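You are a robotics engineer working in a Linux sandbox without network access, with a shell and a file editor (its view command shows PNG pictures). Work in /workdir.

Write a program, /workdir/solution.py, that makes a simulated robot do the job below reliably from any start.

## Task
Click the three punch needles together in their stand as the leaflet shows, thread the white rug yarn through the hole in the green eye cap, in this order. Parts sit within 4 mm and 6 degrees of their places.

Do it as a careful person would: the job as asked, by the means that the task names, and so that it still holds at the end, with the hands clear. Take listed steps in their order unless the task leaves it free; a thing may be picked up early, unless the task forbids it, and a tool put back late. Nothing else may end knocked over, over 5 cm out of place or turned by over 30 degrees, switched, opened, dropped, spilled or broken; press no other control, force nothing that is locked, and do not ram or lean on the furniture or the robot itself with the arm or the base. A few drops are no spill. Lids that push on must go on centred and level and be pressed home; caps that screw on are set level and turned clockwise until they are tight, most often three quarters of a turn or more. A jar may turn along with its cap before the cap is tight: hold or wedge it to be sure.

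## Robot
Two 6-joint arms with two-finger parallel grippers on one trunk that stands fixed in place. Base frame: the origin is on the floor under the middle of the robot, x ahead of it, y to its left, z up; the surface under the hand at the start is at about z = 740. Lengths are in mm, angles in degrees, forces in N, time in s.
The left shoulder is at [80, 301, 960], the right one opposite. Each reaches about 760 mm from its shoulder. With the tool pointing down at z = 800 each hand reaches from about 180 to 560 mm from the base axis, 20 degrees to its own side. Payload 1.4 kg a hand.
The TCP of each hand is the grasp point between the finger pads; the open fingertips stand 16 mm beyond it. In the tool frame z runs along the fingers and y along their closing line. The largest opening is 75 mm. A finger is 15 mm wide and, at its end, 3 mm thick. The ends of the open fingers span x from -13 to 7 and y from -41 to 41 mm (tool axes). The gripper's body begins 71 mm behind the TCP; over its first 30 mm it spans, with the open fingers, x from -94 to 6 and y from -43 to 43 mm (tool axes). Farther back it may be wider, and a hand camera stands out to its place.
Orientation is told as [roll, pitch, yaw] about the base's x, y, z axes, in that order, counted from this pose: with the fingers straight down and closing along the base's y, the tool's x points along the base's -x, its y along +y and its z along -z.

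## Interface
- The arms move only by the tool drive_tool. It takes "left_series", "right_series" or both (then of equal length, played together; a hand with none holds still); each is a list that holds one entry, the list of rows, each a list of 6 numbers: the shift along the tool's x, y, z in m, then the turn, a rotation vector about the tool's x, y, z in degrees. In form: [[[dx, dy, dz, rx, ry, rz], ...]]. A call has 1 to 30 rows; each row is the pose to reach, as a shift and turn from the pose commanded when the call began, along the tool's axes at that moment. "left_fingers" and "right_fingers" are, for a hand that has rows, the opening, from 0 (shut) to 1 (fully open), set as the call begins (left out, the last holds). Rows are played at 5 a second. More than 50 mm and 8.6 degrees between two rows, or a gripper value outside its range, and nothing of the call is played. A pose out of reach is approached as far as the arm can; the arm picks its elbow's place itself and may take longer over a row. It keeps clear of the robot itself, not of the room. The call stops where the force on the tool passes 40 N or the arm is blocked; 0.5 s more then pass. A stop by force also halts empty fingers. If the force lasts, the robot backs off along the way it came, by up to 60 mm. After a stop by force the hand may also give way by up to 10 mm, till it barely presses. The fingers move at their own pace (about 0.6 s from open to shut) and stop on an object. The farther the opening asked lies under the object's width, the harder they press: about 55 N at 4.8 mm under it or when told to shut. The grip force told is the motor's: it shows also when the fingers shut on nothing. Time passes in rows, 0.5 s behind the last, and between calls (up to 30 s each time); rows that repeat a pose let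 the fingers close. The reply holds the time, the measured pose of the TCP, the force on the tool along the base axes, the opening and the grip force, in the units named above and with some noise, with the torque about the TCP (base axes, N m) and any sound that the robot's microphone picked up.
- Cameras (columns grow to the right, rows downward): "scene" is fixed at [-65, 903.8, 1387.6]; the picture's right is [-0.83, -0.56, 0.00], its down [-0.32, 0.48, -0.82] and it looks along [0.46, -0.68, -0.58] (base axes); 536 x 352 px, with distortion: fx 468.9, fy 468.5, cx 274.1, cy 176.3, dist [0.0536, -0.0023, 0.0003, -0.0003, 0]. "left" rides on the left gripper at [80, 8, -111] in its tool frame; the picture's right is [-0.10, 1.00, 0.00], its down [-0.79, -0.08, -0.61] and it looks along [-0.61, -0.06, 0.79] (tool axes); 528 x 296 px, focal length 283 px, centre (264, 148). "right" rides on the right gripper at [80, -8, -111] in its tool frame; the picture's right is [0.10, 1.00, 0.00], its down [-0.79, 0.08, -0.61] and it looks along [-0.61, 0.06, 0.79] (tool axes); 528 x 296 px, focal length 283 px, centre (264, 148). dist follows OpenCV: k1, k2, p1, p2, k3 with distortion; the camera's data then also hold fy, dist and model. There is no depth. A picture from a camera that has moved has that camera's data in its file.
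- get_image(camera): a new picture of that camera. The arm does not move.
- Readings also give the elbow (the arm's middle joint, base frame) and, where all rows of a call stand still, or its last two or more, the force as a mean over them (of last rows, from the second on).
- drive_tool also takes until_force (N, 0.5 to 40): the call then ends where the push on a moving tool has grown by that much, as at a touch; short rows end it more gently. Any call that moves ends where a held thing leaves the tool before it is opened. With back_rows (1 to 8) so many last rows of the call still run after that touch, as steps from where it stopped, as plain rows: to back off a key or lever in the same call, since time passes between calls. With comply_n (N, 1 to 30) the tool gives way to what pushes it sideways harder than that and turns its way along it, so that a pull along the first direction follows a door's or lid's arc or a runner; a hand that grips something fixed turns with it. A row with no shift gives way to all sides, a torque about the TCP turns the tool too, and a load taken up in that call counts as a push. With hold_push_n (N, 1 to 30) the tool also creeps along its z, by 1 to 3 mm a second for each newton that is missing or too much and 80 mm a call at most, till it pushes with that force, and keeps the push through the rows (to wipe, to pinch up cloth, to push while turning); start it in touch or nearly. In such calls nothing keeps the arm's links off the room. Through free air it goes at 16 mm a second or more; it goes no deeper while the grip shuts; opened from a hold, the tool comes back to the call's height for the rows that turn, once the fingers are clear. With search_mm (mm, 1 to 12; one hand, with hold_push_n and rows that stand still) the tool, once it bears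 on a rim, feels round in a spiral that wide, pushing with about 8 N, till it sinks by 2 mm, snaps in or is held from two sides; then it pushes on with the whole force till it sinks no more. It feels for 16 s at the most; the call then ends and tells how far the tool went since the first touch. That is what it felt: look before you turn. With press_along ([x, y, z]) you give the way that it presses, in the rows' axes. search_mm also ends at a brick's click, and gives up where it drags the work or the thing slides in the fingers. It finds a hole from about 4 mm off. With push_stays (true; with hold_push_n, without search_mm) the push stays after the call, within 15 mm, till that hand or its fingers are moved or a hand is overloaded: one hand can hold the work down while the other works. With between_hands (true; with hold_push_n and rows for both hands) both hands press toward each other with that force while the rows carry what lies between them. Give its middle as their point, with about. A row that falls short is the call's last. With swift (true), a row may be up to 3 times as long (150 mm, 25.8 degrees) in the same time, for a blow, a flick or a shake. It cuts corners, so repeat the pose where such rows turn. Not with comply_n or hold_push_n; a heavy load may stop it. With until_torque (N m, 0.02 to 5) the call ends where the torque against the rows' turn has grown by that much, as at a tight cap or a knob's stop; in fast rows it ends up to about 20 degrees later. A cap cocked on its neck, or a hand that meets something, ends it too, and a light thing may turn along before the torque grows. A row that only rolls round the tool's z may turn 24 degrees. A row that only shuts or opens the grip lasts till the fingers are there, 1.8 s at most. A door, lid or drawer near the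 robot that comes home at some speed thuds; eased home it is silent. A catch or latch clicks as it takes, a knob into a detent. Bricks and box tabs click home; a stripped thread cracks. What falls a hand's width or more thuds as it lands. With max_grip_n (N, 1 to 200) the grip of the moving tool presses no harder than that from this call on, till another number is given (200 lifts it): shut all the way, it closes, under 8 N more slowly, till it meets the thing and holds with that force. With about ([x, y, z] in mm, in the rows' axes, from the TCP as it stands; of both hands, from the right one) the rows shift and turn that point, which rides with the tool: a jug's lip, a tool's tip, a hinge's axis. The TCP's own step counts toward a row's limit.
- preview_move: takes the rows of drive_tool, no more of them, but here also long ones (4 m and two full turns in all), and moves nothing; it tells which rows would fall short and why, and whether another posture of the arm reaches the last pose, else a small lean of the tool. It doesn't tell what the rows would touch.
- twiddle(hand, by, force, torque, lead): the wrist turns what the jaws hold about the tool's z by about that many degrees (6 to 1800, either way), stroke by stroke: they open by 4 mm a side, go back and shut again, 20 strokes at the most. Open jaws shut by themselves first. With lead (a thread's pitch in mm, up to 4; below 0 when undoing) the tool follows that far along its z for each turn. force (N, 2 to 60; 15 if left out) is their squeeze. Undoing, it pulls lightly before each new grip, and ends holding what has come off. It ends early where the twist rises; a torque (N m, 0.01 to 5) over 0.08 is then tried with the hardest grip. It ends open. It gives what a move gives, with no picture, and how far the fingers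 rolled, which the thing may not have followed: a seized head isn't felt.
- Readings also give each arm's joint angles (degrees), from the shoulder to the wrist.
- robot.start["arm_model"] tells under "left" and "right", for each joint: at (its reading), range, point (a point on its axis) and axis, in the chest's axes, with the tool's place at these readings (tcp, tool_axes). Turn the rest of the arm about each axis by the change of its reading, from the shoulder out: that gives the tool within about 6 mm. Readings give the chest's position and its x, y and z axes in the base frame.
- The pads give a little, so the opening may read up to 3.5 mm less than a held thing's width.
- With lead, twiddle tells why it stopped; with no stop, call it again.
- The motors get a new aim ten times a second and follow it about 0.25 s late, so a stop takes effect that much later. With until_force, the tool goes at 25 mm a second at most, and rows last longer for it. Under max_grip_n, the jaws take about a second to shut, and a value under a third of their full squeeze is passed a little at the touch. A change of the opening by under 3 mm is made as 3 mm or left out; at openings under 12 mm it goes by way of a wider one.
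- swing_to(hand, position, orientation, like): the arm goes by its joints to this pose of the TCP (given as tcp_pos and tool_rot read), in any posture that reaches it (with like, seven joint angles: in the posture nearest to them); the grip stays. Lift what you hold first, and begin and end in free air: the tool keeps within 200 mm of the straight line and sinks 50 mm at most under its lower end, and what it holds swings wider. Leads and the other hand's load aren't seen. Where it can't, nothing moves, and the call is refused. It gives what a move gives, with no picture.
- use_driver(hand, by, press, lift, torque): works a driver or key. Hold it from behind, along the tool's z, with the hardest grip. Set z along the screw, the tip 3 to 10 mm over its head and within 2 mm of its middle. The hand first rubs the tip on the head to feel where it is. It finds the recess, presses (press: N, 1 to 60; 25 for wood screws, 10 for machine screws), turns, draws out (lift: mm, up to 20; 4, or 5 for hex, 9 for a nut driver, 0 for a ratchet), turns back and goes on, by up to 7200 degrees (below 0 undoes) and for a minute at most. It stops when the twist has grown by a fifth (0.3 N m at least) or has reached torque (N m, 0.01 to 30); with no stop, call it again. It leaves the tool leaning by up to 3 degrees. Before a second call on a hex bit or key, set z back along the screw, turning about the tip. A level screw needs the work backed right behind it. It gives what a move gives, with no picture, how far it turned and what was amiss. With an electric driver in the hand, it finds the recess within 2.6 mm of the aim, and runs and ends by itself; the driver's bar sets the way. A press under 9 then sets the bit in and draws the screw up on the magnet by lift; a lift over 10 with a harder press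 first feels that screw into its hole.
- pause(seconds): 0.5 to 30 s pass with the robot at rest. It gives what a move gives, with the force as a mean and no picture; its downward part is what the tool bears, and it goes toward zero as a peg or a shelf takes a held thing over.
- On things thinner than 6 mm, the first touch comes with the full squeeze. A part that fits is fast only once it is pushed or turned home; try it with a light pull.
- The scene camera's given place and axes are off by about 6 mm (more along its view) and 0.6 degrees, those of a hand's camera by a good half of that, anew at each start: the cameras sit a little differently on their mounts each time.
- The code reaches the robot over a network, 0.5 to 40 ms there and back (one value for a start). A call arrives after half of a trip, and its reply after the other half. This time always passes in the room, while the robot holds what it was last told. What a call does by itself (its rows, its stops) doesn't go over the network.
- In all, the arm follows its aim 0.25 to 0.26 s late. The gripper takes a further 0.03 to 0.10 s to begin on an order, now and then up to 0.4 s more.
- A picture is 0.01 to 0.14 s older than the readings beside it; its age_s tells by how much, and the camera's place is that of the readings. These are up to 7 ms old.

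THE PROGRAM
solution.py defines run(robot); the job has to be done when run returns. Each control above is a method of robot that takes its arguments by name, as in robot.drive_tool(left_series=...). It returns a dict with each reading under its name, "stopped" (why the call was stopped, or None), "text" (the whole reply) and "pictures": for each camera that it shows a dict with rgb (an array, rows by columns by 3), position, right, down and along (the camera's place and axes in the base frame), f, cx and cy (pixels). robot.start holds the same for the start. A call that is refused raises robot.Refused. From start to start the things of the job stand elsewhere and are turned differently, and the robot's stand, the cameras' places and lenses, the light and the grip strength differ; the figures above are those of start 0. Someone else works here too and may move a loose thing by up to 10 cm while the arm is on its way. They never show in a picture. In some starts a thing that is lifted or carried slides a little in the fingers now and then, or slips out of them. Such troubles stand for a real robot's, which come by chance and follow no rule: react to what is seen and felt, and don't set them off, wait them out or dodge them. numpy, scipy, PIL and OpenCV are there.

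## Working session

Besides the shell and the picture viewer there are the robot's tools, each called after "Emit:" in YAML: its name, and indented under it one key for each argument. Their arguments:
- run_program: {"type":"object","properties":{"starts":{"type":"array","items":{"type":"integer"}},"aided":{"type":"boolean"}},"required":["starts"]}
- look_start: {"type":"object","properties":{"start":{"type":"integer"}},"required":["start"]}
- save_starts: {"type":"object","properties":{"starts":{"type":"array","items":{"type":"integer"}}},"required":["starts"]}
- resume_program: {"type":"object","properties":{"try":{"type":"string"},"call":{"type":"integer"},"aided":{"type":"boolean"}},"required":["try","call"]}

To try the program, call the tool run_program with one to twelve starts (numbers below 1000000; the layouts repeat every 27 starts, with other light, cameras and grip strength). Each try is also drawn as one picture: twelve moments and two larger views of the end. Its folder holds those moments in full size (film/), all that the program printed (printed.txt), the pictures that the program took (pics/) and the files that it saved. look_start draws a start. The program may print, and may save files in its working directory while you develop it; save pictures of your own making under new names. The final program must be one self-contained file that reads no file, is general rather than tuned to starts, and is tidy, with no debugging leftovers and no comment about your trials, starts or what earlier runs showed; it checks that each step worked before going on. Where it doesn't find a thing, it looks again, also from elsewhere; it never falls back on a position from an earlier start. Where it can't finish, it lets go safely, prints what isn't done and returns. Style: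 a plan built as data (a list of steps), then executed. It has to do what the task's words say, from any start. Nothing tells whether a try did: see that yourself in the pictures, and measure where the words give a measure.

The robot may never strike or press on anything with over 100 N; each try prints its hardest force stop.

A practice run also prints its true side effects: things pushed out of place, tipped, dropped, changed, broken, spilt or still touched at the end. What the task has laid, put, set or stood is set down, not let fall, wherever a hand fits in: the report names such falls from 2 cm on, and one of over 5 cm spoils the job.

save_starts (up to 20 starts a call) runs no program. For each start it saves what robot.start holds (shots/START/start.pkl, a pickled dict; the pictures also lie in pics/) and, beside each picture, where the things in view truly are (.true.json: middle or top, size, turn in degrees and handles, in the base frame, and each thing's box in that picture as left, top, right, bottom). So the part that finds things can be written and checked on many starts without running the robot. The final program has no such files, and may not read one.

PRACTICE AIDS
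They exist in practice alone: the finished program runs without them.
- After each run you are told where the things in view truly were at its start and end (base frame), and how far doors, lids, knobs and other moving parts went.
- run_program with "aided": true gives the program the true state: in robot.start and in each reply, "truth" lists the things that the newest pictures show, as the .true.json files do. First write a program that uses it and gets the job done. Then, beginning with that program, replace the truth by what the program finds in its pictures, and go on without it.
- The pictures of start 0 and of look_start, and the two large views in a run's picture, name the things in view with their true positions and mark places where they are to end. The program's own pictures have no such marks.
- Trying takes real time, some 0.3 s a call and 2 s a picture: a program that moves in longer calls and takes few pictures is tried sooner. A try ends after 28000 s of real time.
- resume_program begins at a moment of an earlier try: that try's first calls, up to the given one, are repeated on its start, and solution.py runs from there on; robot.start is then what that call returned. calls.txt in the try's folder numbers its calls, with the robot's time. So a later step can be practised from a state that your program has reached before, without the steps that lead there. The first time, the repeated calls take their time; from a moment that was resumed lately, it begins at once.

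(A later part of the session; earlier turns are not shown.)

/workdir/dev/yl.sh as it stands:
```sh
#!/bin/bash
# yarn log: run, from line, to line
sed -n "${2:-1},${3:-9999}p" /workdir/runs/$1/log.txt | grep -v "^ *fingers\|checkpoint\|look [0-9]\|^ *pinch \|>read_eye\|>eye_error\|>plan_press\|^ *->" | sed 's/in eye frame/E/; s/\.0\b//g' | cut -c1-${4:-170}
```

```bash
cd /workdir && cat dev/full.py && cat dev/y.sh && dev/y.sh runs/042_start133 170 2>/dev/null | grep -v "run_up\|run_on" | head -80
```

```text
def show_line(cell,pics,lines,tag,centre):
    ims=[]
    for p in pics:
        u=np.round(np.clip(p.project(centre),0,p.size)).astype(int);h=int(np.clip(55*p.f[0]/norm(p.local(centre)),30,130));s=270/(2*h)
        im=cv2.copyMakeBorder(p.rgb.clip(0,255).astype(np.uint8)[...,::-1],300,300,300,300,0)
        im=cv2.resize(im[u[1]+300-h:u[1]+300+h,u[0]+300-h:u[0]+300+h],(270,270),interpolation=cv2.INTER_CUBIC)
        for P,c in zip(lines,((0,0,255),(255,0,0))):
            for v in p.project(P[::2]): cv2.circle(im,tuple(int(x) for x in np.round(np.clip((v-u+h+.5)*s-.5,-999,999))),1,c,-1)
        ims.append(im)
    SHOT[0]+=1;cv2.imwrite(f'y{SHOT[0]:03d}_{tag}.jpg',np.hstack(ims))
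CELL=[None]
def yarn_truth(cell):
    t=truth_of(cell,'white rug yarn');c=truth_of(cell,'green cap')
    return '' if not(t and c) else f"capyaw {c['yaw']:.0f} tip {np.round(np.array(t['corners'][2])-c['centre'])}" if 'corners' in t else ''
def instrument():
    g=globals()
    trace_all([n for n in ['survey','locate','confirm_part','note_parts','read_eye','close_on','pick','lay_down','seat','check_place','make_handy','set_in_place','click','plan_press','square_eye','eye_error','find_yarn','hand_over','take_end','pinch_yarn','lay_yarn','take_yarn','feed_yarn','draw_yarn','leave_yarn','hanging_end','recover','put_aside','find_stand','check_yarn','check_support','shove','get_at','push_in','enter_eye'] if n in g])
    def after(name,fn):
        old=g[name]
        def new(*a,**k):
            r=old(*a,**k);fn(r,*a);return r
        g[name]=new
    ind=lambda *a:log('  '*DEPTH[0],*a)
    def held(r,cell,pics,*a):
        L=carry(cell.arms[cell.yarn_hand].tool,r);show_line(cell,pics,[L],'held',L[len(L)//2])
        ind(f'held {SHOT[0]} {length_of(r):.0f}mm',r[[0,len(r)//2,-1]].round(1).tolist(),'in eye frame',carry(inverse(eye_of(cell)),L[[0,-1]]).round(1).tolist(),yarn_truth(cell),'eye',*tally(pics,EYED))
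    after('held_end',held)
    after('level_end',lambda r,cell,p:held(r,cell,[p]))
    after('plan_shove',lambda r,cell,hand,n,sh,push:ind('shove',hand,n,push.round(),round(r.score,2)));after('find_block',lambda r,cell:ind('block',(pos(cell.furniture['point block'][0].place)-cell.block_home).round(),truth_of(cell,'point block')))
    def through(r,cell,pics):
        show_line(cell,pics,r or [],'through',pos(eye_of(cell)))
        ind(f'through {SHOT[0]}',r and [(round(length_of(x)),carry(inverse(eye_of(cell)),x[-1]).round().tolist()) for x in r],yarn_truth(cell))
    after('through_eye',through)
    after('plan_feed',lambda r,cell,hand,held,*a:ind('feed',hand,round(r[0],2),None if r[1] is None else ('out' if r[1]@eye_of(cell)[:3,0]>0 else 'in',round(angle_between(r[2][:,2],-UP)))))
    after('plan_take',lambda r,cell,hand,far,n=4000:n>2000 and ind('take',hand,round(r[0],2),carry(inverse(eye_of(cell))@r[1],YARN_PAD).round()))
    after('plan_pull',lambda r,cell,hand,w:ind('pull',hand,round(w),carry(inverse(eye_of(cell))@r,YARN_PAD).round()))
    after('plan_pinch',lambda r,*a:r.score>0 and ind('pinch',r.hand,r.out,r.side,r.angles.round(),round(r.score,2)))
    after('eye_error',lambda r,cell,n:ind('eye error',round(r,1)))
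    after('best_direct',lambda r,*a:ind('direct',r.hand,r.pitch,r.roll,round(r.score,2)))
    after('find_yarn',lambda r,cell:r and ind('yarn end',cell.yarn[0].round(),'dir',round(bearing(cell.yarn[0]-point_along(cell.yarn,40))),'len',round(length_of(cell.yarn))))
    ru,ro=Arm.run_up,Arm.run_on
    def where(arm):
        cell=CELL[0];return carry(inverse(eye_of(cell))@arm.tool,cell.held[-1]).round(1)
    def run_up(arm,goal,point,shift):
        n=arm.robot.n;ru(arm,goal,point,shift);ind('run_up calls',arm.robot.n-n,'miss',arm.miss(goal,point)[:3].round(1),'tip',where(arm),'q',arm.q.round())
    def run_on(arm,shift):
        p=CELL[0].held[-1];goal=shifted(arm.tool,shift);ro(arm,shift);ind('run_on',round(norm(shift)),'miss',arm.miss(goal,p)[:3].round(1),'tip',where(arm))
    Arm.run_up,Arm.run_on=run_up,run_on
    if GREEN:
        mp,ee,dry=g['make_plan'],g['enter_eye'],[2]
        def fake(cell):
            S=cell.place('stand');cell.furniture['virtual']=[Rod(carry(S,[*HOLES[c],0]),carry(S,[*HOLES[c],112]),13) for c in ('red','blue')]
        def make_plan(cell):
            P=[s for s in mp(cell) if not any(w in s.words for w in ('red','blue','handy'))]
            k=[s.action is take_yarn for s in P].index(True);del P[k-1];P.insert(k-1,Step('fake',fake));return P
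        def enter_eye(cell,*a):
            r=ee(cell,*a);ind('ENTERED',r)
            if r and dry[0]: dry[0]-=1;return False
            return r
        g['make_plan'],g['enter_eye']=make_plan,enter_eye
    cal=g['calibrate']
    def calibrate(cell,pics):
        keep=[dict(p.__dict__,rgb=p.rgb.astype(np.float16),maps={}) for p in pics];pickle.dump(keep,open('survey.pkl','wb'));del keep
        cal(cell,pics);log('known',len(cell.known()),'missing',set(THINGS)-set(cell.known()),'furniture',list(cell.furniture),np.round(getattr(cell,'fits',0),2),'yarn',None if cell.yarn is None else (cell.yarn[0].round(),round(length_of(cell.yarn))))
    g['calibrate']=calibrate
    def stepped(fn):
        def call(cell,*a):
            if cell.robot.n>CAP: raise RuntimeError('cap')
            checkpoint(cell,f'{cell.robot.n:04d}',[(s.words,s.done,s.failures) for s in PLANNED[0]]);return fn(cell,*a)
        return call
    for n in ('make_handy','set_in_place','click','square_eye','take_yarn','feed_yarn','draw_yarn','check_yarn'): g[n]=stepped(g[n])
    ex=g['execute']
    def execute(cell,plan): PLANNED[0]=plan;CELL[0]=cell;return ex(cell,plan)
    g['execute']=execute
GREEN=True;CAP=760;PLANNED=[[]];real_run=run
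def print(*a):
    if not a[0].startswith('Not done'): log('PRINT',*a)
def resume_point(robot):
    import glob
    best=[]
    for d in RESUMES:
        times={int(l.split()[0]):float(l.split()[1]) for l in open(f'/workdir/runs/{d}/calls.txt') if l[0].isdigit()}
        best+=[(abs(times.get(int(f[-8:-4]),-99)-robot.start['time']),f) for f in glob.glob(f'/workdir/runs/{d}/ck_*.pkl')]
    log('resume',min(best));return min(best)[1]
def run(robot):
    import builtins
    robot=Recorder(robot);instrument();t=time.process_time();robot.last=robot.start
    try:
        if robot.start['time']>1:
            path=resume_point(robot);cell,done=restore(robot,path)
            old=not hasattr(cell,'clicked')
            if old:
                first=pickle.load(open(path[:path.rindex('/')]+'/rec.pkl','rb'))[2]['pictures']
                cell.__dict__.update(held=None,threaded=None,pinch=None,yarn_hand=None,clicked={n for n in PARTS if cell.is_seated(n)},gains={h:white_balance(Picture(first[h],h).rgb) for h in HANDS})
            plan=[Step("look the table over",survey,done=True)]+make_plan(cell)
            if old:
                for s in plan: s.done=s.subject!='yarn' and s.action is not finish
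            else:
                for s,(w,d,f) in zip(plan,done): s.done=d and w==s.words
            FIX(cell,plan);execute(cell,plan)
        else: real_run(robot)
    except Exception: log(traceback.format_exc());builtins.print(traceback.format_exc()[-300:])
    left=[s.words for s in PLANNED[0] if not s.done]
    msg=f'END calls {robot.n} cpu {time.process_time()-t:.0f} fails {sum(s.failures for s in PLANNED[0])} left {len(left)} {left[:1]}';log(msg);builtins.print(msg)
RESUMES=['035_start26','035_start20','035_start8','035_start16']
def FIX(cell,plan): pass
#!/bin/bash
n=$(grep -n ">take_yarn" /workdir/runs/$1/log.txt | head -1 | cut -d: -f1); /workdir/dev/yl.sh $1 $n 9999 ${2:-170} | sed 's/capyaw/cy/; s/ tip \[.*//' | sed -E 's/held ([0-9]+) ([0-9]+mm) \[\[[^]]*\], \[[^]]*\], (\[[^]]*\])\]/held \1 \2 \3/' | grep -v "^     feed\|>find_yarn\|TROUBLE\|>recover" | sed '/^Traceback/,$d'
```

```bash
cd /workdir && cat src/p7* && cat src/p9*
```

```text
# ---------------------------------------------------------------- the work place: arms, cameras and what is known

PARK = np.array([-55.0, -10, 110, 70, 90, 0])
UNSURVEYED = [Box(at(700, 200, TABLE), np.array([1100, 1600, 170])),
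              Box(pose(about(1, -54), [740, 200, 873]), np.array([440, 800, 60])),
              Box(at(900, 200, 880), np.array([300, 800, 280]))]


class Cell:
    def __init__(self, robot):
        self.robot = robot
        first = {name: Picture(data, name) for name, data in robot.start["pictures"].items()}
        self.belief = Belief(first["scene"].told, {})
        self.arms = {hand: Arm(robot, hand, self.belief) for hand in HANDS}
        self.told_mounts = {hand: inverse(self.arms[hand].told) @ first[hand].told for hand in HANDS}
        self.belief.mounts.update(self.told_mounts)
        self.gains = {hand: white_balance(first[hand].rgb) for hand in HANDS}
        self.furniture = {"unsurveyed": UNSURVEYED}
        self.last_seen, self.span, self.border, self.stand_misses = {}, None, 0.0, 0
        self.clicked, self.block_home = set(), None
        self.yarn = self.yarn_map = None  # its line on the table from the free end on, and all that has been seen of it
        self.yarn_fold = None  # where it was last let go: what looks like an end there is a fold
        self.yarn_hand = self.pinch = self.held = None  # who holds it, how, and the shape of the end before the fingers
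        self.threaded = None  # the direction in which it passes through the eye
        self.rng = np.random.default_rng(0)

    @property
    def postures(self):
        return {hand: arm.q for hand, arm in self.arms.items()}

    def known(self):
        return [name for name in THINGS if name in self.belief.frames]

    def place(self, name):
        return self.belief.place(name, self.postures)

    def parent(self, name):
        return self.belief.frames[name][0]

    def held_by(self, hand):
        return [name for name in self.known() if self.parent(name) == hand]

    def is_empty(self, hand):
        return not self.held_by(hand) and self.yarn_hand != hand

    def is_seated(self, name):
        return name in self.known() and self.parent(name) in THINGS

    def borne_by(self, name):
        return [other for other in self.known() if self.parent(other) == name]

    def forget(self, name):
        """Give up a part's place, and the places of those on it."""
        for other in self.borne_by(name):
            self.forget(other)
        self.last_seen[name] = pos(self.place(name))
        del self.belief.frames[name]

    def thing(self, name):
        """A thing with those of its features that the parts put together leave in sight."""
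        thing = THINGS[name]
        if name == "stand":
            filled = [PARTS[point].colour for point in self.borne_by(name)]
            return replace(thing, drums=[drum for drum in thing.drums if not drum.bare or drum.colour not in filled])
        if self.parent(name) == "stand":
            stub = [Drum(thing.colour, 7, 17, 3, slants=(0, 36), bare=True)]
            return replace(thing, drums=[] if self.borne_by(name) else stub)
        return thing

    def shape(self, name):
        return THINGS[name].shape(self.place(name))

    def shapes(self, skip=()):
        """The things and the furniture, as obstacles."""
        things = [self.shape(name) for name in self.known() if name not in skip]
        return things + [shape for name, shapes in self.furniture.items() if name not in skip for shape in shapes]

    @contextmanager
    def supposing(self, shapes, name="supposed"):
        """For a while, count some more shapes as obstacles, or others for a piece of furniture."""
        real, self.furniture = self.furniture, {**self.furniture, name: shapes}
        try:
            yield
        finally:
            self.furniture = real

    def boxes(self):
        return [self.shape("stand"), *self.furniture["point block"], *self.furniture["skein"]]

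    def screens(self):
        """The furniture that can hide a part from a camera."""
        return self.furniture.get("point block", []) + self.furniture.get("leaflet", [])[:1]

    def arm_shapes(self, hand):
        arm = self.arms[hand]
        return arm_shapes(hand, arm.q, arm.tool, arm.gap)

    def parked_shapes(self, hand):
        return arm_shapes(hand, PARK, self.belief.tool(hand, PARK), FULL_GAP)

    def obstacles(self, hand):
        return self.shapes(self.held_by(hand)) + self.arm_shapes(OTHER[hand])

    def hand_balls(self, hand):
        """The gripper and what it holds."""
        balls = [gripper_balls(hand, self.arms[hand].gap)]
        balls += [part_balls(THINGS[name], self.belief.relative(name)) for name in self.held_by(hand)]
        return np.vstack(balls)

    def arm_balls(self, hand, q, balls):
        """Centres and radii of the balls of a hand and its arm."""
        links, radii = link_balls(hand, q)
        return np.concatenate([carry(self.belief.tool(hand, q), balls[:, :3]), links], -2), np.append(balls[:, 3], radii)

    def rooms(self, hand, q, obstacles, balls, reach):
        """How far each ball of the hand and the arm stays from the table, the trunk and the obstacles."""
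        points, radii = self.arm_balls(hand, q, balls)
        rooms = np.minimum(clearance(points, radii, obstacles, reach), points[..., 2] - radii - TABLE)
        rooms[..., -1] = np.minimum(rooms[..., -1], 2 * body_room(hand, q, balls) - 20)
        return rooms

    def room(self, hand, q, obstacles, balls=None, reach=40.0):
        return self.rooms(hand, q, obstacles, self.hand_balls(hand) if balls is None else balls, reach).min(-1)

    def route(self, hand, goal, margin=22.0):
        """Postures that lead an arm to goal by straight joint moves, or None."""
        arm, obstacles, balls = self.arms[hand], self.obstacles(hand), self.hand_balls(hand)
        ends = np.array([arm.q, goal])
        tight = self.room(hand, ends, obstacles, balls)

        def free(a, b):
            way = np.linspace(a, b, 4 + int(np.abs(a - b) @ [0.5, 0.5, 0.4, 0.25, 0.2, 0.1]))
            gone = np.abs(way[:, None] - ends) @ [1, 1, 0.8, 0.5, 0.4, 0.2]
            needed = np.minimum(margin, (np.minimum(0.8 * tight, tight) - 0.5 + 0.7 * gone).min(-1))
            return np.all(self.room(hand, way, obstacles, balls, margin + 1) >= needed)

        if free(*ends):
            return [goal]
        tools = self.belief.tool(hand, ends)
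        lifts = self.rng.uniform([-120, -60, 30], [30, 60, 220], (30, 1, 3))
        mixed = ends[0] + self.rng.uniform(-0.1, 1.1, (120, 6)) * (ends[1] - ends[0])
        extra = np.vstack([arm.joints_for(shifted(tools, lifts)).reshape(-1, 6),
                           mixed + self.rng.normal([0, -20, 0, 5, 0, 0], [8, 18, 20, 20, 12, 10], (120, 6))])
        extra = extra[joint_room(extra) > 2]
        nodes = np.vstack([ends, extra[self.room(hand, extra, obstacles, balls, margin + 6) > margin + 5]])
        costs, checked = norm((nodes[:, None] - nodes) * [1, 1, 1, 0.7, 0.6, 0.4]) + 8, set()
        for _ in range(150):
            previous = dijkstra(costs, indices=0, return_predecessors=True)[1]
            if previous[1] < 0:
                break
            chain = [1]
            while chain[0] != 0:
                chain.insert(0, previous[chain[0]])
            for a, b in zip(chain, chain[1:]):
                if (a, b) not in checked and not free(nodes[a], nodes[b]):
                    costs[a, b] = costs[b, a] = 0
                    break
                checked.add((a, b))
            else:
                return list(nodes[chain[1:]])
        return None

    def go(self, hand, goal, pace=32.0):
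        """Take an arm to a posture round everything that is known."""
        if not joint_room(goal) > -1.5:
            raise Trouble(f"the {hand} arm cannot reach there")
        if not self.get_to(hand, goal, pace):
            raise Trouble(f"no free way for the {hand} arm")

    def get_to(self, hand, goal, pace=32.0):
        """The same, but tells whether there was a way."""
        if np.abs(goal - self.arms[hand].q).max() < 0.5:
            return True
        if stations := self.route(hand, goal) or self.route(hand, goal, 10.0):
            self.arms[hand].swing(stations, pace)
        return bool(stations)

    def park(self, hand):
        if np.abs(self.arms[hand].q - PARK).max() > 3:
            self.go(hand, PARK)

    def snap(self, hand):
        picture = Picture(self.robot.get_image(camera=hand)["pictures"][hand], hand)
        self.arms[hand].sharpen(picture.told @ inverse(self.told_mounts[hand]))
        picture.rgb *= self.gains[hand]
        picture.gap, picture.postures = self.arms[hand].gap, self.postures
        self.situate(picture)
        return picture

    def situate(self, picture):
        picture.place = self.belief.camera(picture)
        picture.screens = gripper_screens(self.belief.mounts[picture.camera], picture.gap)

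    def viewpoints(self, hand, targets, distances, slants, count, obstacles, balls=None, margin=25.0):
        """Random free postures in which a hand's camera has a target in the clear upper middle of its view."""
        draw = self.rng.uniform
        slant = np.radians(draw(*slants, count))[:, None]
        ways = heading(draw(0, 360, count)) * np.sin(slant) - UP * np.cos(slant)
        aims = np.atleast_2d(targets)[self.rng.integers(len(np.atleast_2d(targets)), size=count)]
        cameras = pose(frame_along(ways) @ about(2, draw(0, 360, count)) @ about(0, -14),
                       aims - ways * np.exp(draw(*np.log(distances), count))[:, None])
        tools = cameras @ inverse(self.belief.mounts[hand])
        q = self.arms[hand].joints_for(tools[joint_room(solve_joints(hand, tools)) > 0][:4000])
        q = q[joint_room(q) > 6]
        q = q[self.room(hand, q, obstacles, balls, margin + 1) > margin]
        return q, self.belief.tool(hand, q) @ self.belief.mounts[hand]

    def check_stand(self, misses=2):
        if self.stand_misses >= misses:
            raise Trouble("the stand is not where it was")

    def bring_camera(self, target, slants, hands, rate, keep_off=()):
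        """Bring the camera of an empty hand close to a spot, with a free line of sight; gives that hand, or None.

        rate weighs the lines of sight. With both hands to choose from, the other one is parked.
        """
        offers = []
        for hand in hands:
            obstacles = self.shapes() + self.parked_shapes(OTHER[hand]) if len(hands) > 1 else self.obstacles(hand)
            balls = np.vstack([gripper_balls(hand, gap) for gap in (0, FULL_GAP)])
            q, cameras = self.viewpoints(hand, target, (130, 430), slants, 30000, obstacles, balls, 20.0)
            apart = clearance(*self.arm_balls(hand, q, balls), keep_off, 43).min(-1) > 42
            q, cameras = q[apart], cameras[apart]
            sights, distances = unit(target - pos(cameras)), norm(target - pos(cameras))
            lines = target - sights[:, None] * np.geomspace(35, 170, 12)[:, None]
            scores = np.clip(clearance(lines, 0, obstacles, 15).min(-1) / 12, 0.01, 1) * rate(sights) / distances
            scores *= np.minimum(joint_room(q) / 14, 1) / (1 + norm(q - self.arms[hand].q) / 500)
            offers += [(scores[k], hand, q[k]) for k in np.argsort(-scores)[:4]]
        for _, hand, q in sorted(offers, key=lambda offer: -offer[0]):
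            if len(hands) > 1:
                self.park(OTHER[hand])
            if self.get_to(hand, q):
                self.arms[hand].set_fingers(FULL_GAP)
                return hand
        return None

    def view(self, target, slants, hands=HANDS, rate=lambda sights: 1, keep_off=()):
        """Look at a spot from close by."""
        for angles in (slants, (0, 80)):
            if hand := self.bring_camera(target, angles, hands, rate, keep_off):
                return self.look(hand)
        raise Trouble("no camera can be brought near")

    def sight(self, picture, name, doubt, shapes, tipped=0):
        """Look for a thing's outline in a picture near where it is believed to be."""
        thing, guess = self.thing(name), self.belief.place(name, picture.postures) @ nudge([0, 0, 0, 0, tipped, 0])
        blur = 2.5 * math.sqrt(np.trace(doubt[:3, :3]) / 2) * picture.f[0] / norm(picture.local(pos(guess)))
        if blur > 6:
            guess = rough_fit(picture, guess, thing.drums, min(1.2 * blur, 24))
        width = np.clip(2 + blur, 3, 6)
        floor = np.diag(np.square([0.7, 0.7, 0.7, 0.7, 0.7, 0.7]))
        place, (edges,) = fit_outline(lambda place, span: [thing.trace(picture, place, span, shapes)], guess,
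                                      np.linalg.inv(3 * doubt + floor), (width, max(width / 2, 2.5), 2))
        return Sighting(edges, place)

    def sightings(self, picture, names=None):
        """What a picture confirms of the known things, and which it should show but does not."""
        known = self.known()
        places = {name: self.belief.place(name, picture.postures) for name in known}
        names = [name for name in names or known if self.thing(name).drums
                 and picture.shows(carry(places[name], THINGS[name].middles()), -15).any()
                 and norm(picture.local(pos(places[name]))) < 650]
        found, missed, other_hand = {}, [], OTHER[picture.camera]
        fixed = self.screens() + arm_shapes(
            other_hand, picture.postures[other_hand], self.belief.place(other_hand, picture.postures), self.arms[other_hand].gap)
        for name, doubt in self.belief.doubts(picture, names).items():
            shapes = [THINGS[other].shape(places[other]) for other in known if other != name]
            tips = (0, -14, 14) if self.parent(name) in HANDS and doubt[4, 4] > 36 else (0,)
            sighting = max((self.sight(picture, name, doubt, shapes + fixed, tipped) for tipped in tips),
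                           key=lambda seen: 3 * seen.hits - seen.looked)
            r = sighting.residuals(inverse(picture.place) @ places[name])
            surprise = r @ np.linalg.solve(sighting.root @ doubt @ sighting.root.T + np.eye(6), r)
            if sighting.hits >= max(10, 0.45 * sighting.looked) and surprise < 40:
                found[name] = sighting
            elif sighting.looked >= 20:
                missed.append(name)
        return found, missed

    def on_stand(self, names):
        return [name for name in names if name == "stand" or self.is_seated(name)]

    def follow_stand(self, picture):
        """Allow for a small shift of the stand, if a picture then shows much more of it and of what it bears."""
        firm = self.belief.cov.copy()
        self.belief.loosen("stand", (3.5, 3.5, 0, 0, 0, 2))
        found, missed = self.sightings(picture)
        if len(self.on_stand(found)) >= len(self.on_stand(picture.found)) + 2 > 2 * len(self.on_stand(missed)):
            picture.found, picture.missed = found, missed
        else:
            self.belief.cov = firm

    def look(self, hand, new_hold=False):
        """Take a picture and learn from it; it keeps the names of what it found and missed.

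        What the hand itself holds always looks the same to it, so that counts only once for each hold.
        """
        picture = self.snap(hand)
        self.study(picture, new_hold)
        return picture

    def study(self, picture, new_hold):
        picture.found, picture.missed = self.sightings(picture)
        if len(self.on_stand(picture.missed)) >= max(2, len(self.on_stand(picture.found))):
            self.follow_stand(picture)
        if news := {name: seen for name, seen in picture.found.items() if new_hold or self.parent(name) != picture.camera}:
            self.belief.absorb([(picture, news)], rounds=3)
        if self.on_stand(picture.found):
            self.stand_misses = 0
        elif "stand" in picture.missed:
            self.stand_misses += 1
# ---------------------------------------------------------------- choosing how to take a part

FINGER_TIP = np.array([[5.6, 0, 15], [-8.1, 0, 15]])
CLEAR, HOVER = 22.0, 50.0  # so far up the fingers are off a lying part, and so far they wait over it
ROLLS = np.arange(0.0, 360, 10)
SHOVE, RUN_UP = 36.0, 12.0  # how far a thing may be pushed, and from how far the fingers set out to it


@dataclass
class Grip:
    """How a kind of part is held."""
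    width: float
    opening: float
    pad: tuple  # where its axis crosses the finger pads, in the tool frame
    middle: float  # the place on its axis that is held
    floor: float  # the fingertips stay above this place on its axis
    depth: float  # and reach at most so far past the axis when it lies on the table
    pitches: tuple  # angles between the fingers and its downward axis
    ahead: float = 0.0  # leaning fingers reach so much farther past its axis
    skew: float = 0.0  # degrees by which the fingers stand askew to it as it lies
    liking: float = 1.0
    spare: bool = False  # it serves only to move a lying part to a better place


PAD = (-1.3, 0, 10)
GRIPS = {"point": Grip(15.5, 34, (-1.3, 0, 10.5), 0, -5, 6.1, both_ways(0, 15, 30, 45, 50, 55, 60, 65, 75, 90)),
         "handle": Grip(19.6, 44, (-1.5, 0, 8), 1.5, -30, 9, both_ways(0, 30, 52, 60, 70, 80, 90)),
         "cap": Grip(24, 44, PAD, 0, -4.4, 20, both_ways(0, 10, 20, 30, 40, 50), ahead=3)}
PRESS_GRIPS = {"handle": Grip(23, 44, (-1.3, 0, 9), 35, 15, 20, both_ways(0, 10, 20, 30, 40, 50, 60)),
               "cap": Grip(24, 44, PAD, 0, -4.4, 20, both_ways(0, 10, 20, 30, 40, 50))}
SPARE_GRIPS = {
    kind: sorted((Grip(width, (width + 8) / math.cos(math.radians(skew)) + abs(skew) / 3.3, PAD, middle, -99, depth,
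                       both_ways(43, 49, 56, 65, 77, 90, 103, 115, 124, 131, 137),
                       skew=skew, liking=liking * min(1, depth / 6) / (1 + abs(skew) / 40), spare=True)
                  for (width, middle, liking), depth, skew in itertools.product(places, depths, both_ways(0, 15, 30, 45))),
                 key=lambda grip: -grip.liking)
    for kind, places, depths in (("point", [(15.5, 0, 0.5), (3, -21, 0.4)], (6, 4, 3)),
                                 ("handle", [(19.6, 1.5, 0.5), (17, -17, 0.45), (17, 20, 0.45)], (8, 5, 3.3)), ("cap", [], ()))}
SEATED = {"point": 7, "handle": 52, "cap": 44.5}  # height of a part's origin over that of what it sits on


def hold_for(grip, pitch):
    """A part's pose in the tool frame when it is held at a pitch."""
    R = about(1, 180 + pitch)
    corners, past = FINGER_TIP - grip.pad, R[:, 0] * np.sign(R[2, 0])
    along = max(grip.middle, grip.floor - (corners @ R[:, 2]).min())
    back = max(0, (corners @ past).max() - grip.depth) * (abs(pitch) > 42) - grip.ahead * min(1, abs(pitch) / 30)
    return pose(R, grip.pad - along * R[:, 2] + back * past)


def as_gripped(place, grip, roll):
    """The place that a part takes up in fingers that stand at a roll round it."""
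    pivot = at(*carry(place, grip.middle * UP))
    return rolled(rolled(pivot, grip.skew) @ inverse(pivot) @ place, roll)


def support_of(name):
    part = PARTS[name]
    return {"point": "stand", "handle": f"{part.colour} point", "cap": f"{part.colour} handle"}[part.kind]


def seat_on_support(name):
    part = PARTS[name]
    return at(*(HOLES[part.colour] if part.kind == "point" else (0, 0)), SEATED[part.kind])


def seat_of(cell, name):
    """Where a part belongs, going by what is in place already."""
    support = support_of(name)
    placed = support == "stand" or support in cell.known() and cell.parent(support) == support_of(support)
    return (cell.place(support) if placed else seat_of(cell, support)) @ seat_on_support(name)


def ease(cell, hand, stations, opening, loose, firm=()):
    """From 0 (impossible) to 1, how easily a tool passes through each series of poses (station, series, 4, 4).

    It may come close to the firm shapes, whose places are well known, and keeps farther off the loose ones.
    """
    if not stations.size:
        return np.zeros(0)
    q = cell.arms[hand].joints_for(stations)
    score = np.clip(joint_room(q).min(0) / 16 - 0.1, 0, 1) * (np.abs(np.diff(q, axis=0)).max((0, 2)) < 30)
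    for bump in cell.arms[hand].bumps:
        offsets = offset_of(bump, stations)
        score /= 1 + 9 * ((norm(offsets[..., :3]) < 35) & (norm(offsets[..., 3:]) < 22)).any(0)
    balls = gripper_balls(hand, opening)
    wanted = np.concatenate([np.clip(2.4 - 0.08 * balls[:, 2], 1.2, 10), np.full(12, 20)])
    for postures in q:
        if (live := score > 0).any():
            rooms = cell.rooms(hand, postures[live], firm, balls, 21) / wanted
            score[live] = np.minimum(score[live], 1.4 * rooms.min(-1) - 0.4)
        if (live := score > 0).any():
            rooms = clearance(*cell.arm_balls(hand, postures[live], balls), loose, 26) / (wanted + 5)
            score[live] = np.minimum(score[live], rooms.min(-1) + 0.1)
    return np.maximum(score, 0)


def raised(tools, height):
    """Tool poses on the way up from others, which begins square to the closing line of the fingers."""
    jaws = rot(tools)[..., 1]
    return shifted(tools, min(height, CLEAR) * unit(UP - jaws * jaws[..., 2:]) + max(height - CLEAR, 0) * UP)


def from_above(tools):
    return np.array([raised(tools, height) for height in (0, CLEAR, HOVER)])


@dataclass
class Grasp:
    hand: str
    grip: Grip
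    pitch: float
    roll: float  # of the hand round the part's axis
    score: float


def seat_options(cell, hand, name, hold):
    """The ease of seating a held part at each roll."""
    tools = rolled(seat_of(cell, name), ROLLS) @ inverse(hold)
    return ease(cell, hand, from_above(tools), GRIPS[PARTS[name].kind].opening,
                cell.shapes([name, "stand"]), [cell.shape("stand")])


def pick_options(cell, hand, name, places, hold, opening, lean=30):
    """The ease of taking a part from each of some places, or of laying it there, with the jaws less than lean off level."""
    tools = places @ inverse(hold)
    scores = np.clip(1 - np.abs(tools[:, 2, 1]) / math.sin(math.radians(lean)), 0, 1)
    scores[scores > 0] *= ease(cell, hand, from_above(tools[scores > 0]), opening, cell.shapes([name]))
    return scores


def seat_table(cell, name):
    """For each hand and pitch, the ease of seating a part that was taken at each roll."""
    grip, table = GRIPS[PARTS[name].kind], {}
    for hand, pitch in itertools.product(HANDS, grip.pitches):
        scores = seat_options(cell, hand, name, hold_for(grip, pitch))
        scores = np.minimum(scores, ndimage.uniform_filter1d(scores, 3, mode="wrap"))
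        table[hand, pitch] = np.maximum(scores, np.roll(scores, len(ROLLS) // 2) if PARTS[name].kind == "cap" else scores.max())
    return table


def pick_grasps(cell, name, shift=np.zeros(3)):
    """The grasps by which a part can be taken from where it is, or from so far off, the easiest first."""
    kind, place, grasps = PARTS[name].kind, shifted(cell.place(name), shift), []
    usual = [GRIPS[kind], replace(GRIPS[kind], opening=GRIPS[kind].width + 7, liking=0.4)]
    for grip in usual + (SPARE_GRIPS[kind] if abs(place[2, 2]) < 0.5 else []):
        if grip.spare and any(grasp.score > 0.6 * grip.liking for grasp in grasps):
            break
        rolls = np.arange(0.0, 360, 5) if grip.spare else ROLLS
        holds = np.array([hold_for(grip, pitch) for pitch in grip.pitches]).repeat(len(rolls), 0)
        pitches, rolls = np.repeat(grip.pitches, len(rolls)), np.tile(rolls, len(grip.pitches))
        for hand in HANDS:
            scores = pick_options(cell, hand, name, as_gripped(place, grip, rolls), holds, grip.opening, 60 if grip.spare else 30)
            scores *= grip.liking * (1 - np.abs(pitches) / 150 * (kind == "cap"))
            grasps += [Grasp(hand, grip, *values) for values in zip(pitches, rolls, scores) if values[-1] > 0]
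    return sorted(grasps, key=lambda grasp: -grasp.score)


def best_score(grasps):
    return grasps[0].score if grasps else 0


def both(first, second):
    """The ease of doing two things."""
    return np.minimum(first, second) + 0.2 * first * second


def best_direct(grasps, table):
    """The grasp that serves best both to pick a part up and to seat it."""
    def seating(grasp):
        return 0 if grasp.grip.spare else table[grasp.hand, grasp.pitch][round(grasp.roll / 10)]

    return max((replace(grasp, score=both(grasp.score, seating(grasp))) for grasp in grasps), key=lambda grasp: grasp.score)


def free_spots(cell, count, room, skip=()):
    """Random spots on the table, among the things of the job, with so much room round them."""
    low, high = cell.span
    spots = np.column_stack([cell.rng.uniform(low[:2], high[:2], (count, 2)), np.full(count, TABLE + 8)])
    return spots[clearance(spots, 0, cell.shapes(skip), room + 1) > room]


def relay_places(cell, name, table, count=900):
    """Free places on the table from which a part could be taken and seated, and how easily."""
    part, grip, places, scores = PARTS[name], GRIPS[PARTS[name].kind], [], []
    for hand in HANDS:
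        pitches = [pitch for pitch in grip.pitches if (abs(pitch) >= 45) != (part.kind == "cap")]
        for pitch in sorted(pitches, key=lambda pitch: -table[hand, pitch].max())[:4]:
            spots = free_spots(cell, count, 20 - part.stages[0, 0], [name])
            if cell.yarn is not None:
                spots = spots[norm(spots[:, None] - cell.yarn[::3]).min(-1) > 55]
            rolls = cell.rng.choice(ROLLS if part.kind == "cap" else [90, 270], len(spots))
            places.append(lying(part, spots, cell.rng.uniform(0, 360, len(spots))))
            scores.append(both(pick_options(cell, hand, name, rolled(places[-1], rolls), hold_for(grip, pitch), grip.opening),
                               table[hand, pitch][np.round(rolls / 10).astype(int)]))
    return np.concatenate(places), np.concatenate(scores)


def plan_laying(cell, hand, name, hold, roll, places, scores):
    """The score and the pose of the best of some rated places for laying a part down that is held so."""
    best = np.argsort(-scores)[:max(400, np.sum(scores > 0.1))]
    rolls = np.array([roll, roll + 180] if PARTS[name].kind == "cap" else [90, 270])
    places = rolled(places[best, None], rolls).reshape(-1, 4, 4)
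    scores = both(np.repeat(scores[best], 2) + 0.02, pick_options(cell, hand, name, places, hold, GRIPS[PARTS[name].kind].opening))
    scores /= 1 + norm(pos(places) - pos(cell.place(name))) / 2500
    return scores.max(), places[scores.argmax()]


def plan_relay(cell, name, grasps, rated):
    """The best grasp for moving a part to one of some rated places, and that place."""
    offers, tried = [], set()
    for grasp in grasps:
        if (sort := (grasp.hand, grasp.pitch // 25, grasp.roll // 90)) not in tried and len(tried) < 10:
            tried.add(sort)
            score, place = plan_laying(cell, grasp.hand, name, hold_for(grasp.grip, grasp.pitch), grasp.roll, *rated)
            offers.append((replace(grasp, score=both(grasp.score, score)), place))
    return max(offers, key=lambda offer: offer[0].score)


@dataclass
class Shove:
    """A way to push a thing along the table with shut fingers."""
    hand: str
    push: np.ndarray
    tool: np.ndarray  # where the fingers meet it
    score: float


def plan_shove(cell, hand, name, shape, push, count=100000):
    """The easiest way for a hand to push a thing of some shape by its middle."""
    way, middle, reaches = unit(push), pos(shape.place), np.arange(100.0)
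    face, top = middle - way * reaches[shape.distance(middle - reaches[:, None] * way) < 0.5].max(), 2 * (middle[2] - TABLE)
    attitudes = frame_along(cell.rng.normal(size=(count, 3)) * [1, 1, 0] - UP) @ about(2, cell.rng.uniform(0, 360, count))
    rooms = joint_room(solve_joints(hand, pose(attitudes, face - RUN_UP * way - spin(attitudes, FINGER_TIP.mean(0)))))
    attitudes = attitudes[np.argsort(rooms <= 0, kind="stable")[:6000]]
    balls = carry(pose(attitudes, np.zeros(3)), gripper_balls(hand, 0)[:, :3])
    heights = balls[..., 2] - balls[..., 2].min(-1, keepdims=True) + min(0.4 * top, 9)
    first = np.arange(len(balls)), np.argmax(balls @ way - 999 * (heights > 1.1 * top), -1)
    tools = pose(attitudes, face * [1, 1, 0] + (TABLE + heights[first])[:, None] * UP - balls[first])
    scores = np.clip(2 - heights[first] / 25, 0.3, 1) * np.minimum(-1.4 * attitudes[:, 2, 2], 1)
    for gone in (0 * push, push):
        obstacles = [*cell.shapes([name]), replace(shape, place=shifted(shape.place, gone))]
        live = np.flatnonzero(scores > 0)
        scores[live] = np.minimum(scores[live], ease(cell, hand, from_above(shifted(tools[live], gone - RUN_UP * way)), 0, obstacles))
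    return Shove(hand, push, tools[scores.argmax()], scores.max())


def plan_press(cell, name):
    """The grasp from above in which pressing down bends an arm least."""
    grip, place, grasps = PRESS_GRIPS[PARTS[name].kind], cell.place(name), []
    for hand, pitch in itertools.product(HANDS, grip.pitches):
        tools = rolled(place, ROLLS) @ inverse(hold_for(grip, pitch))
        scores = ease(cell, hand, from_above(tools), grip.opening, cell.shapes([name, "stand"]), [cell.shape("stand")])
        for roll, score, tool in zip(ROLLS[scores > 0], scores[scores > 0], tools[scores > 0]):
            bend = np.abs(jacobian(hand, cell.arms[hand].joints_for(tool))[2] / STIFFNESS)
            grasps.append(Grasp(hand, grip, pitch, roll, score / (1 + 5 * norm(bend)) / (1 + abs(pitch) / 60 + (pitch / 42) ** 6)))
    if not grasps:
        raise Trouble(f"no hand can get over the {name}")
    return max(grasps, key=lambda grasp: grasp.score * cell.rng.uniform(0.9, 1))
```

```bash
cd /workdir && dev/y.sh 042_start133 150 | grep -v "run_up\|run_on" | head -60; echo ======; head -12 runs/042_start133/log.txt | cut -c1-250
```

```text
>take_yarn [call 337]
   feed left 0.52 ('in', 37)
   feed right 0.86 ('in', 88)
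   yarn end [535. -45. 742.] dir -117 len 483
  >pinch_yarn right out52 side1 [ -6. -30.  -0.] s0.34 [call 339]
     held 109 42mm [42.1, -19.7, -7.4] E [[205.2, 45.4, -115.9], [245.8, 37.1, -115.8]] cy 90
     held 111 42mm [45.9, -8.7, -9.6] E [[218.6, 54.3, -107], [255.5, 34.9, -106.6]] cy 90
  >lay_yarn [call 360]
PRINT Could not take the end of the yarn: there is no place to lay the yarn
  >lay_yarn [call 362]
PRINT While clearing the right hand: there is no place to lay the yarn
  >lay_yarn [call 364]
PRINT While clearing the right hand: there is no place to lay the yarn
  >lay_yarn [call 366]
PRINT While clearing the right hand: there is no place to lay the yarn
>take_yarn [call 366]
>feed_yarn [call 366]
   feed right 0.23 ('out', 90)
   held 116 50mm [28, 30.2, 38.9] E [[-60.4, -1.4, 14.6], [-85.3, 16.1, -18]] cy 90
   feed right 0.23 ('out', 91)
   held 121 52mm [42.2, 14.4, -19.6] E [[-59.3, -6.2, 7.9], [-31.5, -23.7, -24.7]] cy 90
   feed right 0.23 ('out', 94)
   held 126 48mm [40.9, 30.8, 18.1] E [[-60.2, -2.3, 11.9], [-67.2, 6.3, -30.6]] cy 90
  >lay_yarn [call 393]
PRINT Could not push the yarn into the green eye: there is no place to lay the yarn
  >lay_yarn [call 394]
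PRINT While clearing the right hand: there is no place to lay the yarn
  >lay_yarn [call 394]
PRINT While clearing the right hand: there is no place to lay the yarn
  >lay_yarn [call 394]
PRINT While clearing the right hand: there is no place to lay the yarn
>take_yarn [call 394]
>feed_yarn [call 394]
   feed right 0.25 ('out', 91)
   held 131 52mm [19.5, 30.4, 44.7] E [[-60.9, -1.4, 16.8], [-92.4, 20.1, -8.1]] cy 90
   feed right 0.1 ('out', 83)
   held 136 52mm [38.6, 5.6, -15.9] E [[-60.4, 1.2, 13], [-34.3, -18.7, -8.8]] cy 90
   feed right 0.2 ('out', 88)
   held 141 58mm [17.7, 25, 41.2] E [[-60.6, -10.7, 11.2], [-89.3, 3.5, -11.7]] cy 90
  >lay_yarn [call 421]
PRINT Could not push the yarn into the green eye: there is no place to lay the yarn
  >lay_yarn [call 422]
PRINT While clearing the right hand: there is no place to lay the yarn
  >lay_yarn [call 422]
PRINT While clearing the right hand: there is no place to lay the yarn
  >lay_yarn [call 422]
PRINT While clearing the right hand: there is no place to lay the yarn
>take_yarn [call 422]
>feed_yarn [call 422]
   feed right 0.16 ('out', 85)
   held 146 50mm [42.1, 12, -20.6] E [[-61.2, -6.2, 17.5], [-31.6, -25.7, -11.5]] cy 90
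   feed right 0.19 ('out', 85)
   held 151 52mm [37, -0.1, -33.7] E [[-60.2, -3.1, 15.2], [-20.5, -30.7, -1.3]] cy 90
   feed right 0.2 ('out', 87)
   held 156 48mm [20.5, 25.4, 28.1] E [[-61, -1.5, 12.2], [-79.5, 8.1, -12.6]] cy 90
  >lay_yarn [call 449]
PRINT Could not push the yarn into the green eye: there is no place to lay the yarn
  >lay_yarn [call 450]
PRINT While clearing the right hand: there is no place to lay the yarn
  >lay_yarn [call 450]
======
>survey [call 0]
  fingers l 0 -> 0.0 f [1.4 1.3 1.2]
  fingers r 0 -> 0.0 f [ 1.4 -0.4  0.7]
  look 1 r found 0 missed [] 
  look 2 r found 0 missed [] 
  look 3 r found 0 missed [] 
  look 4 r found 0 missed [] 
  look 5 r found 0 missed [] 
  look 6 l found 0 missed [] 
  look 7 l found 0 missed [] 
  look 8 l found 0 missed [] 
  look 9 l found 0 missed [] 
```

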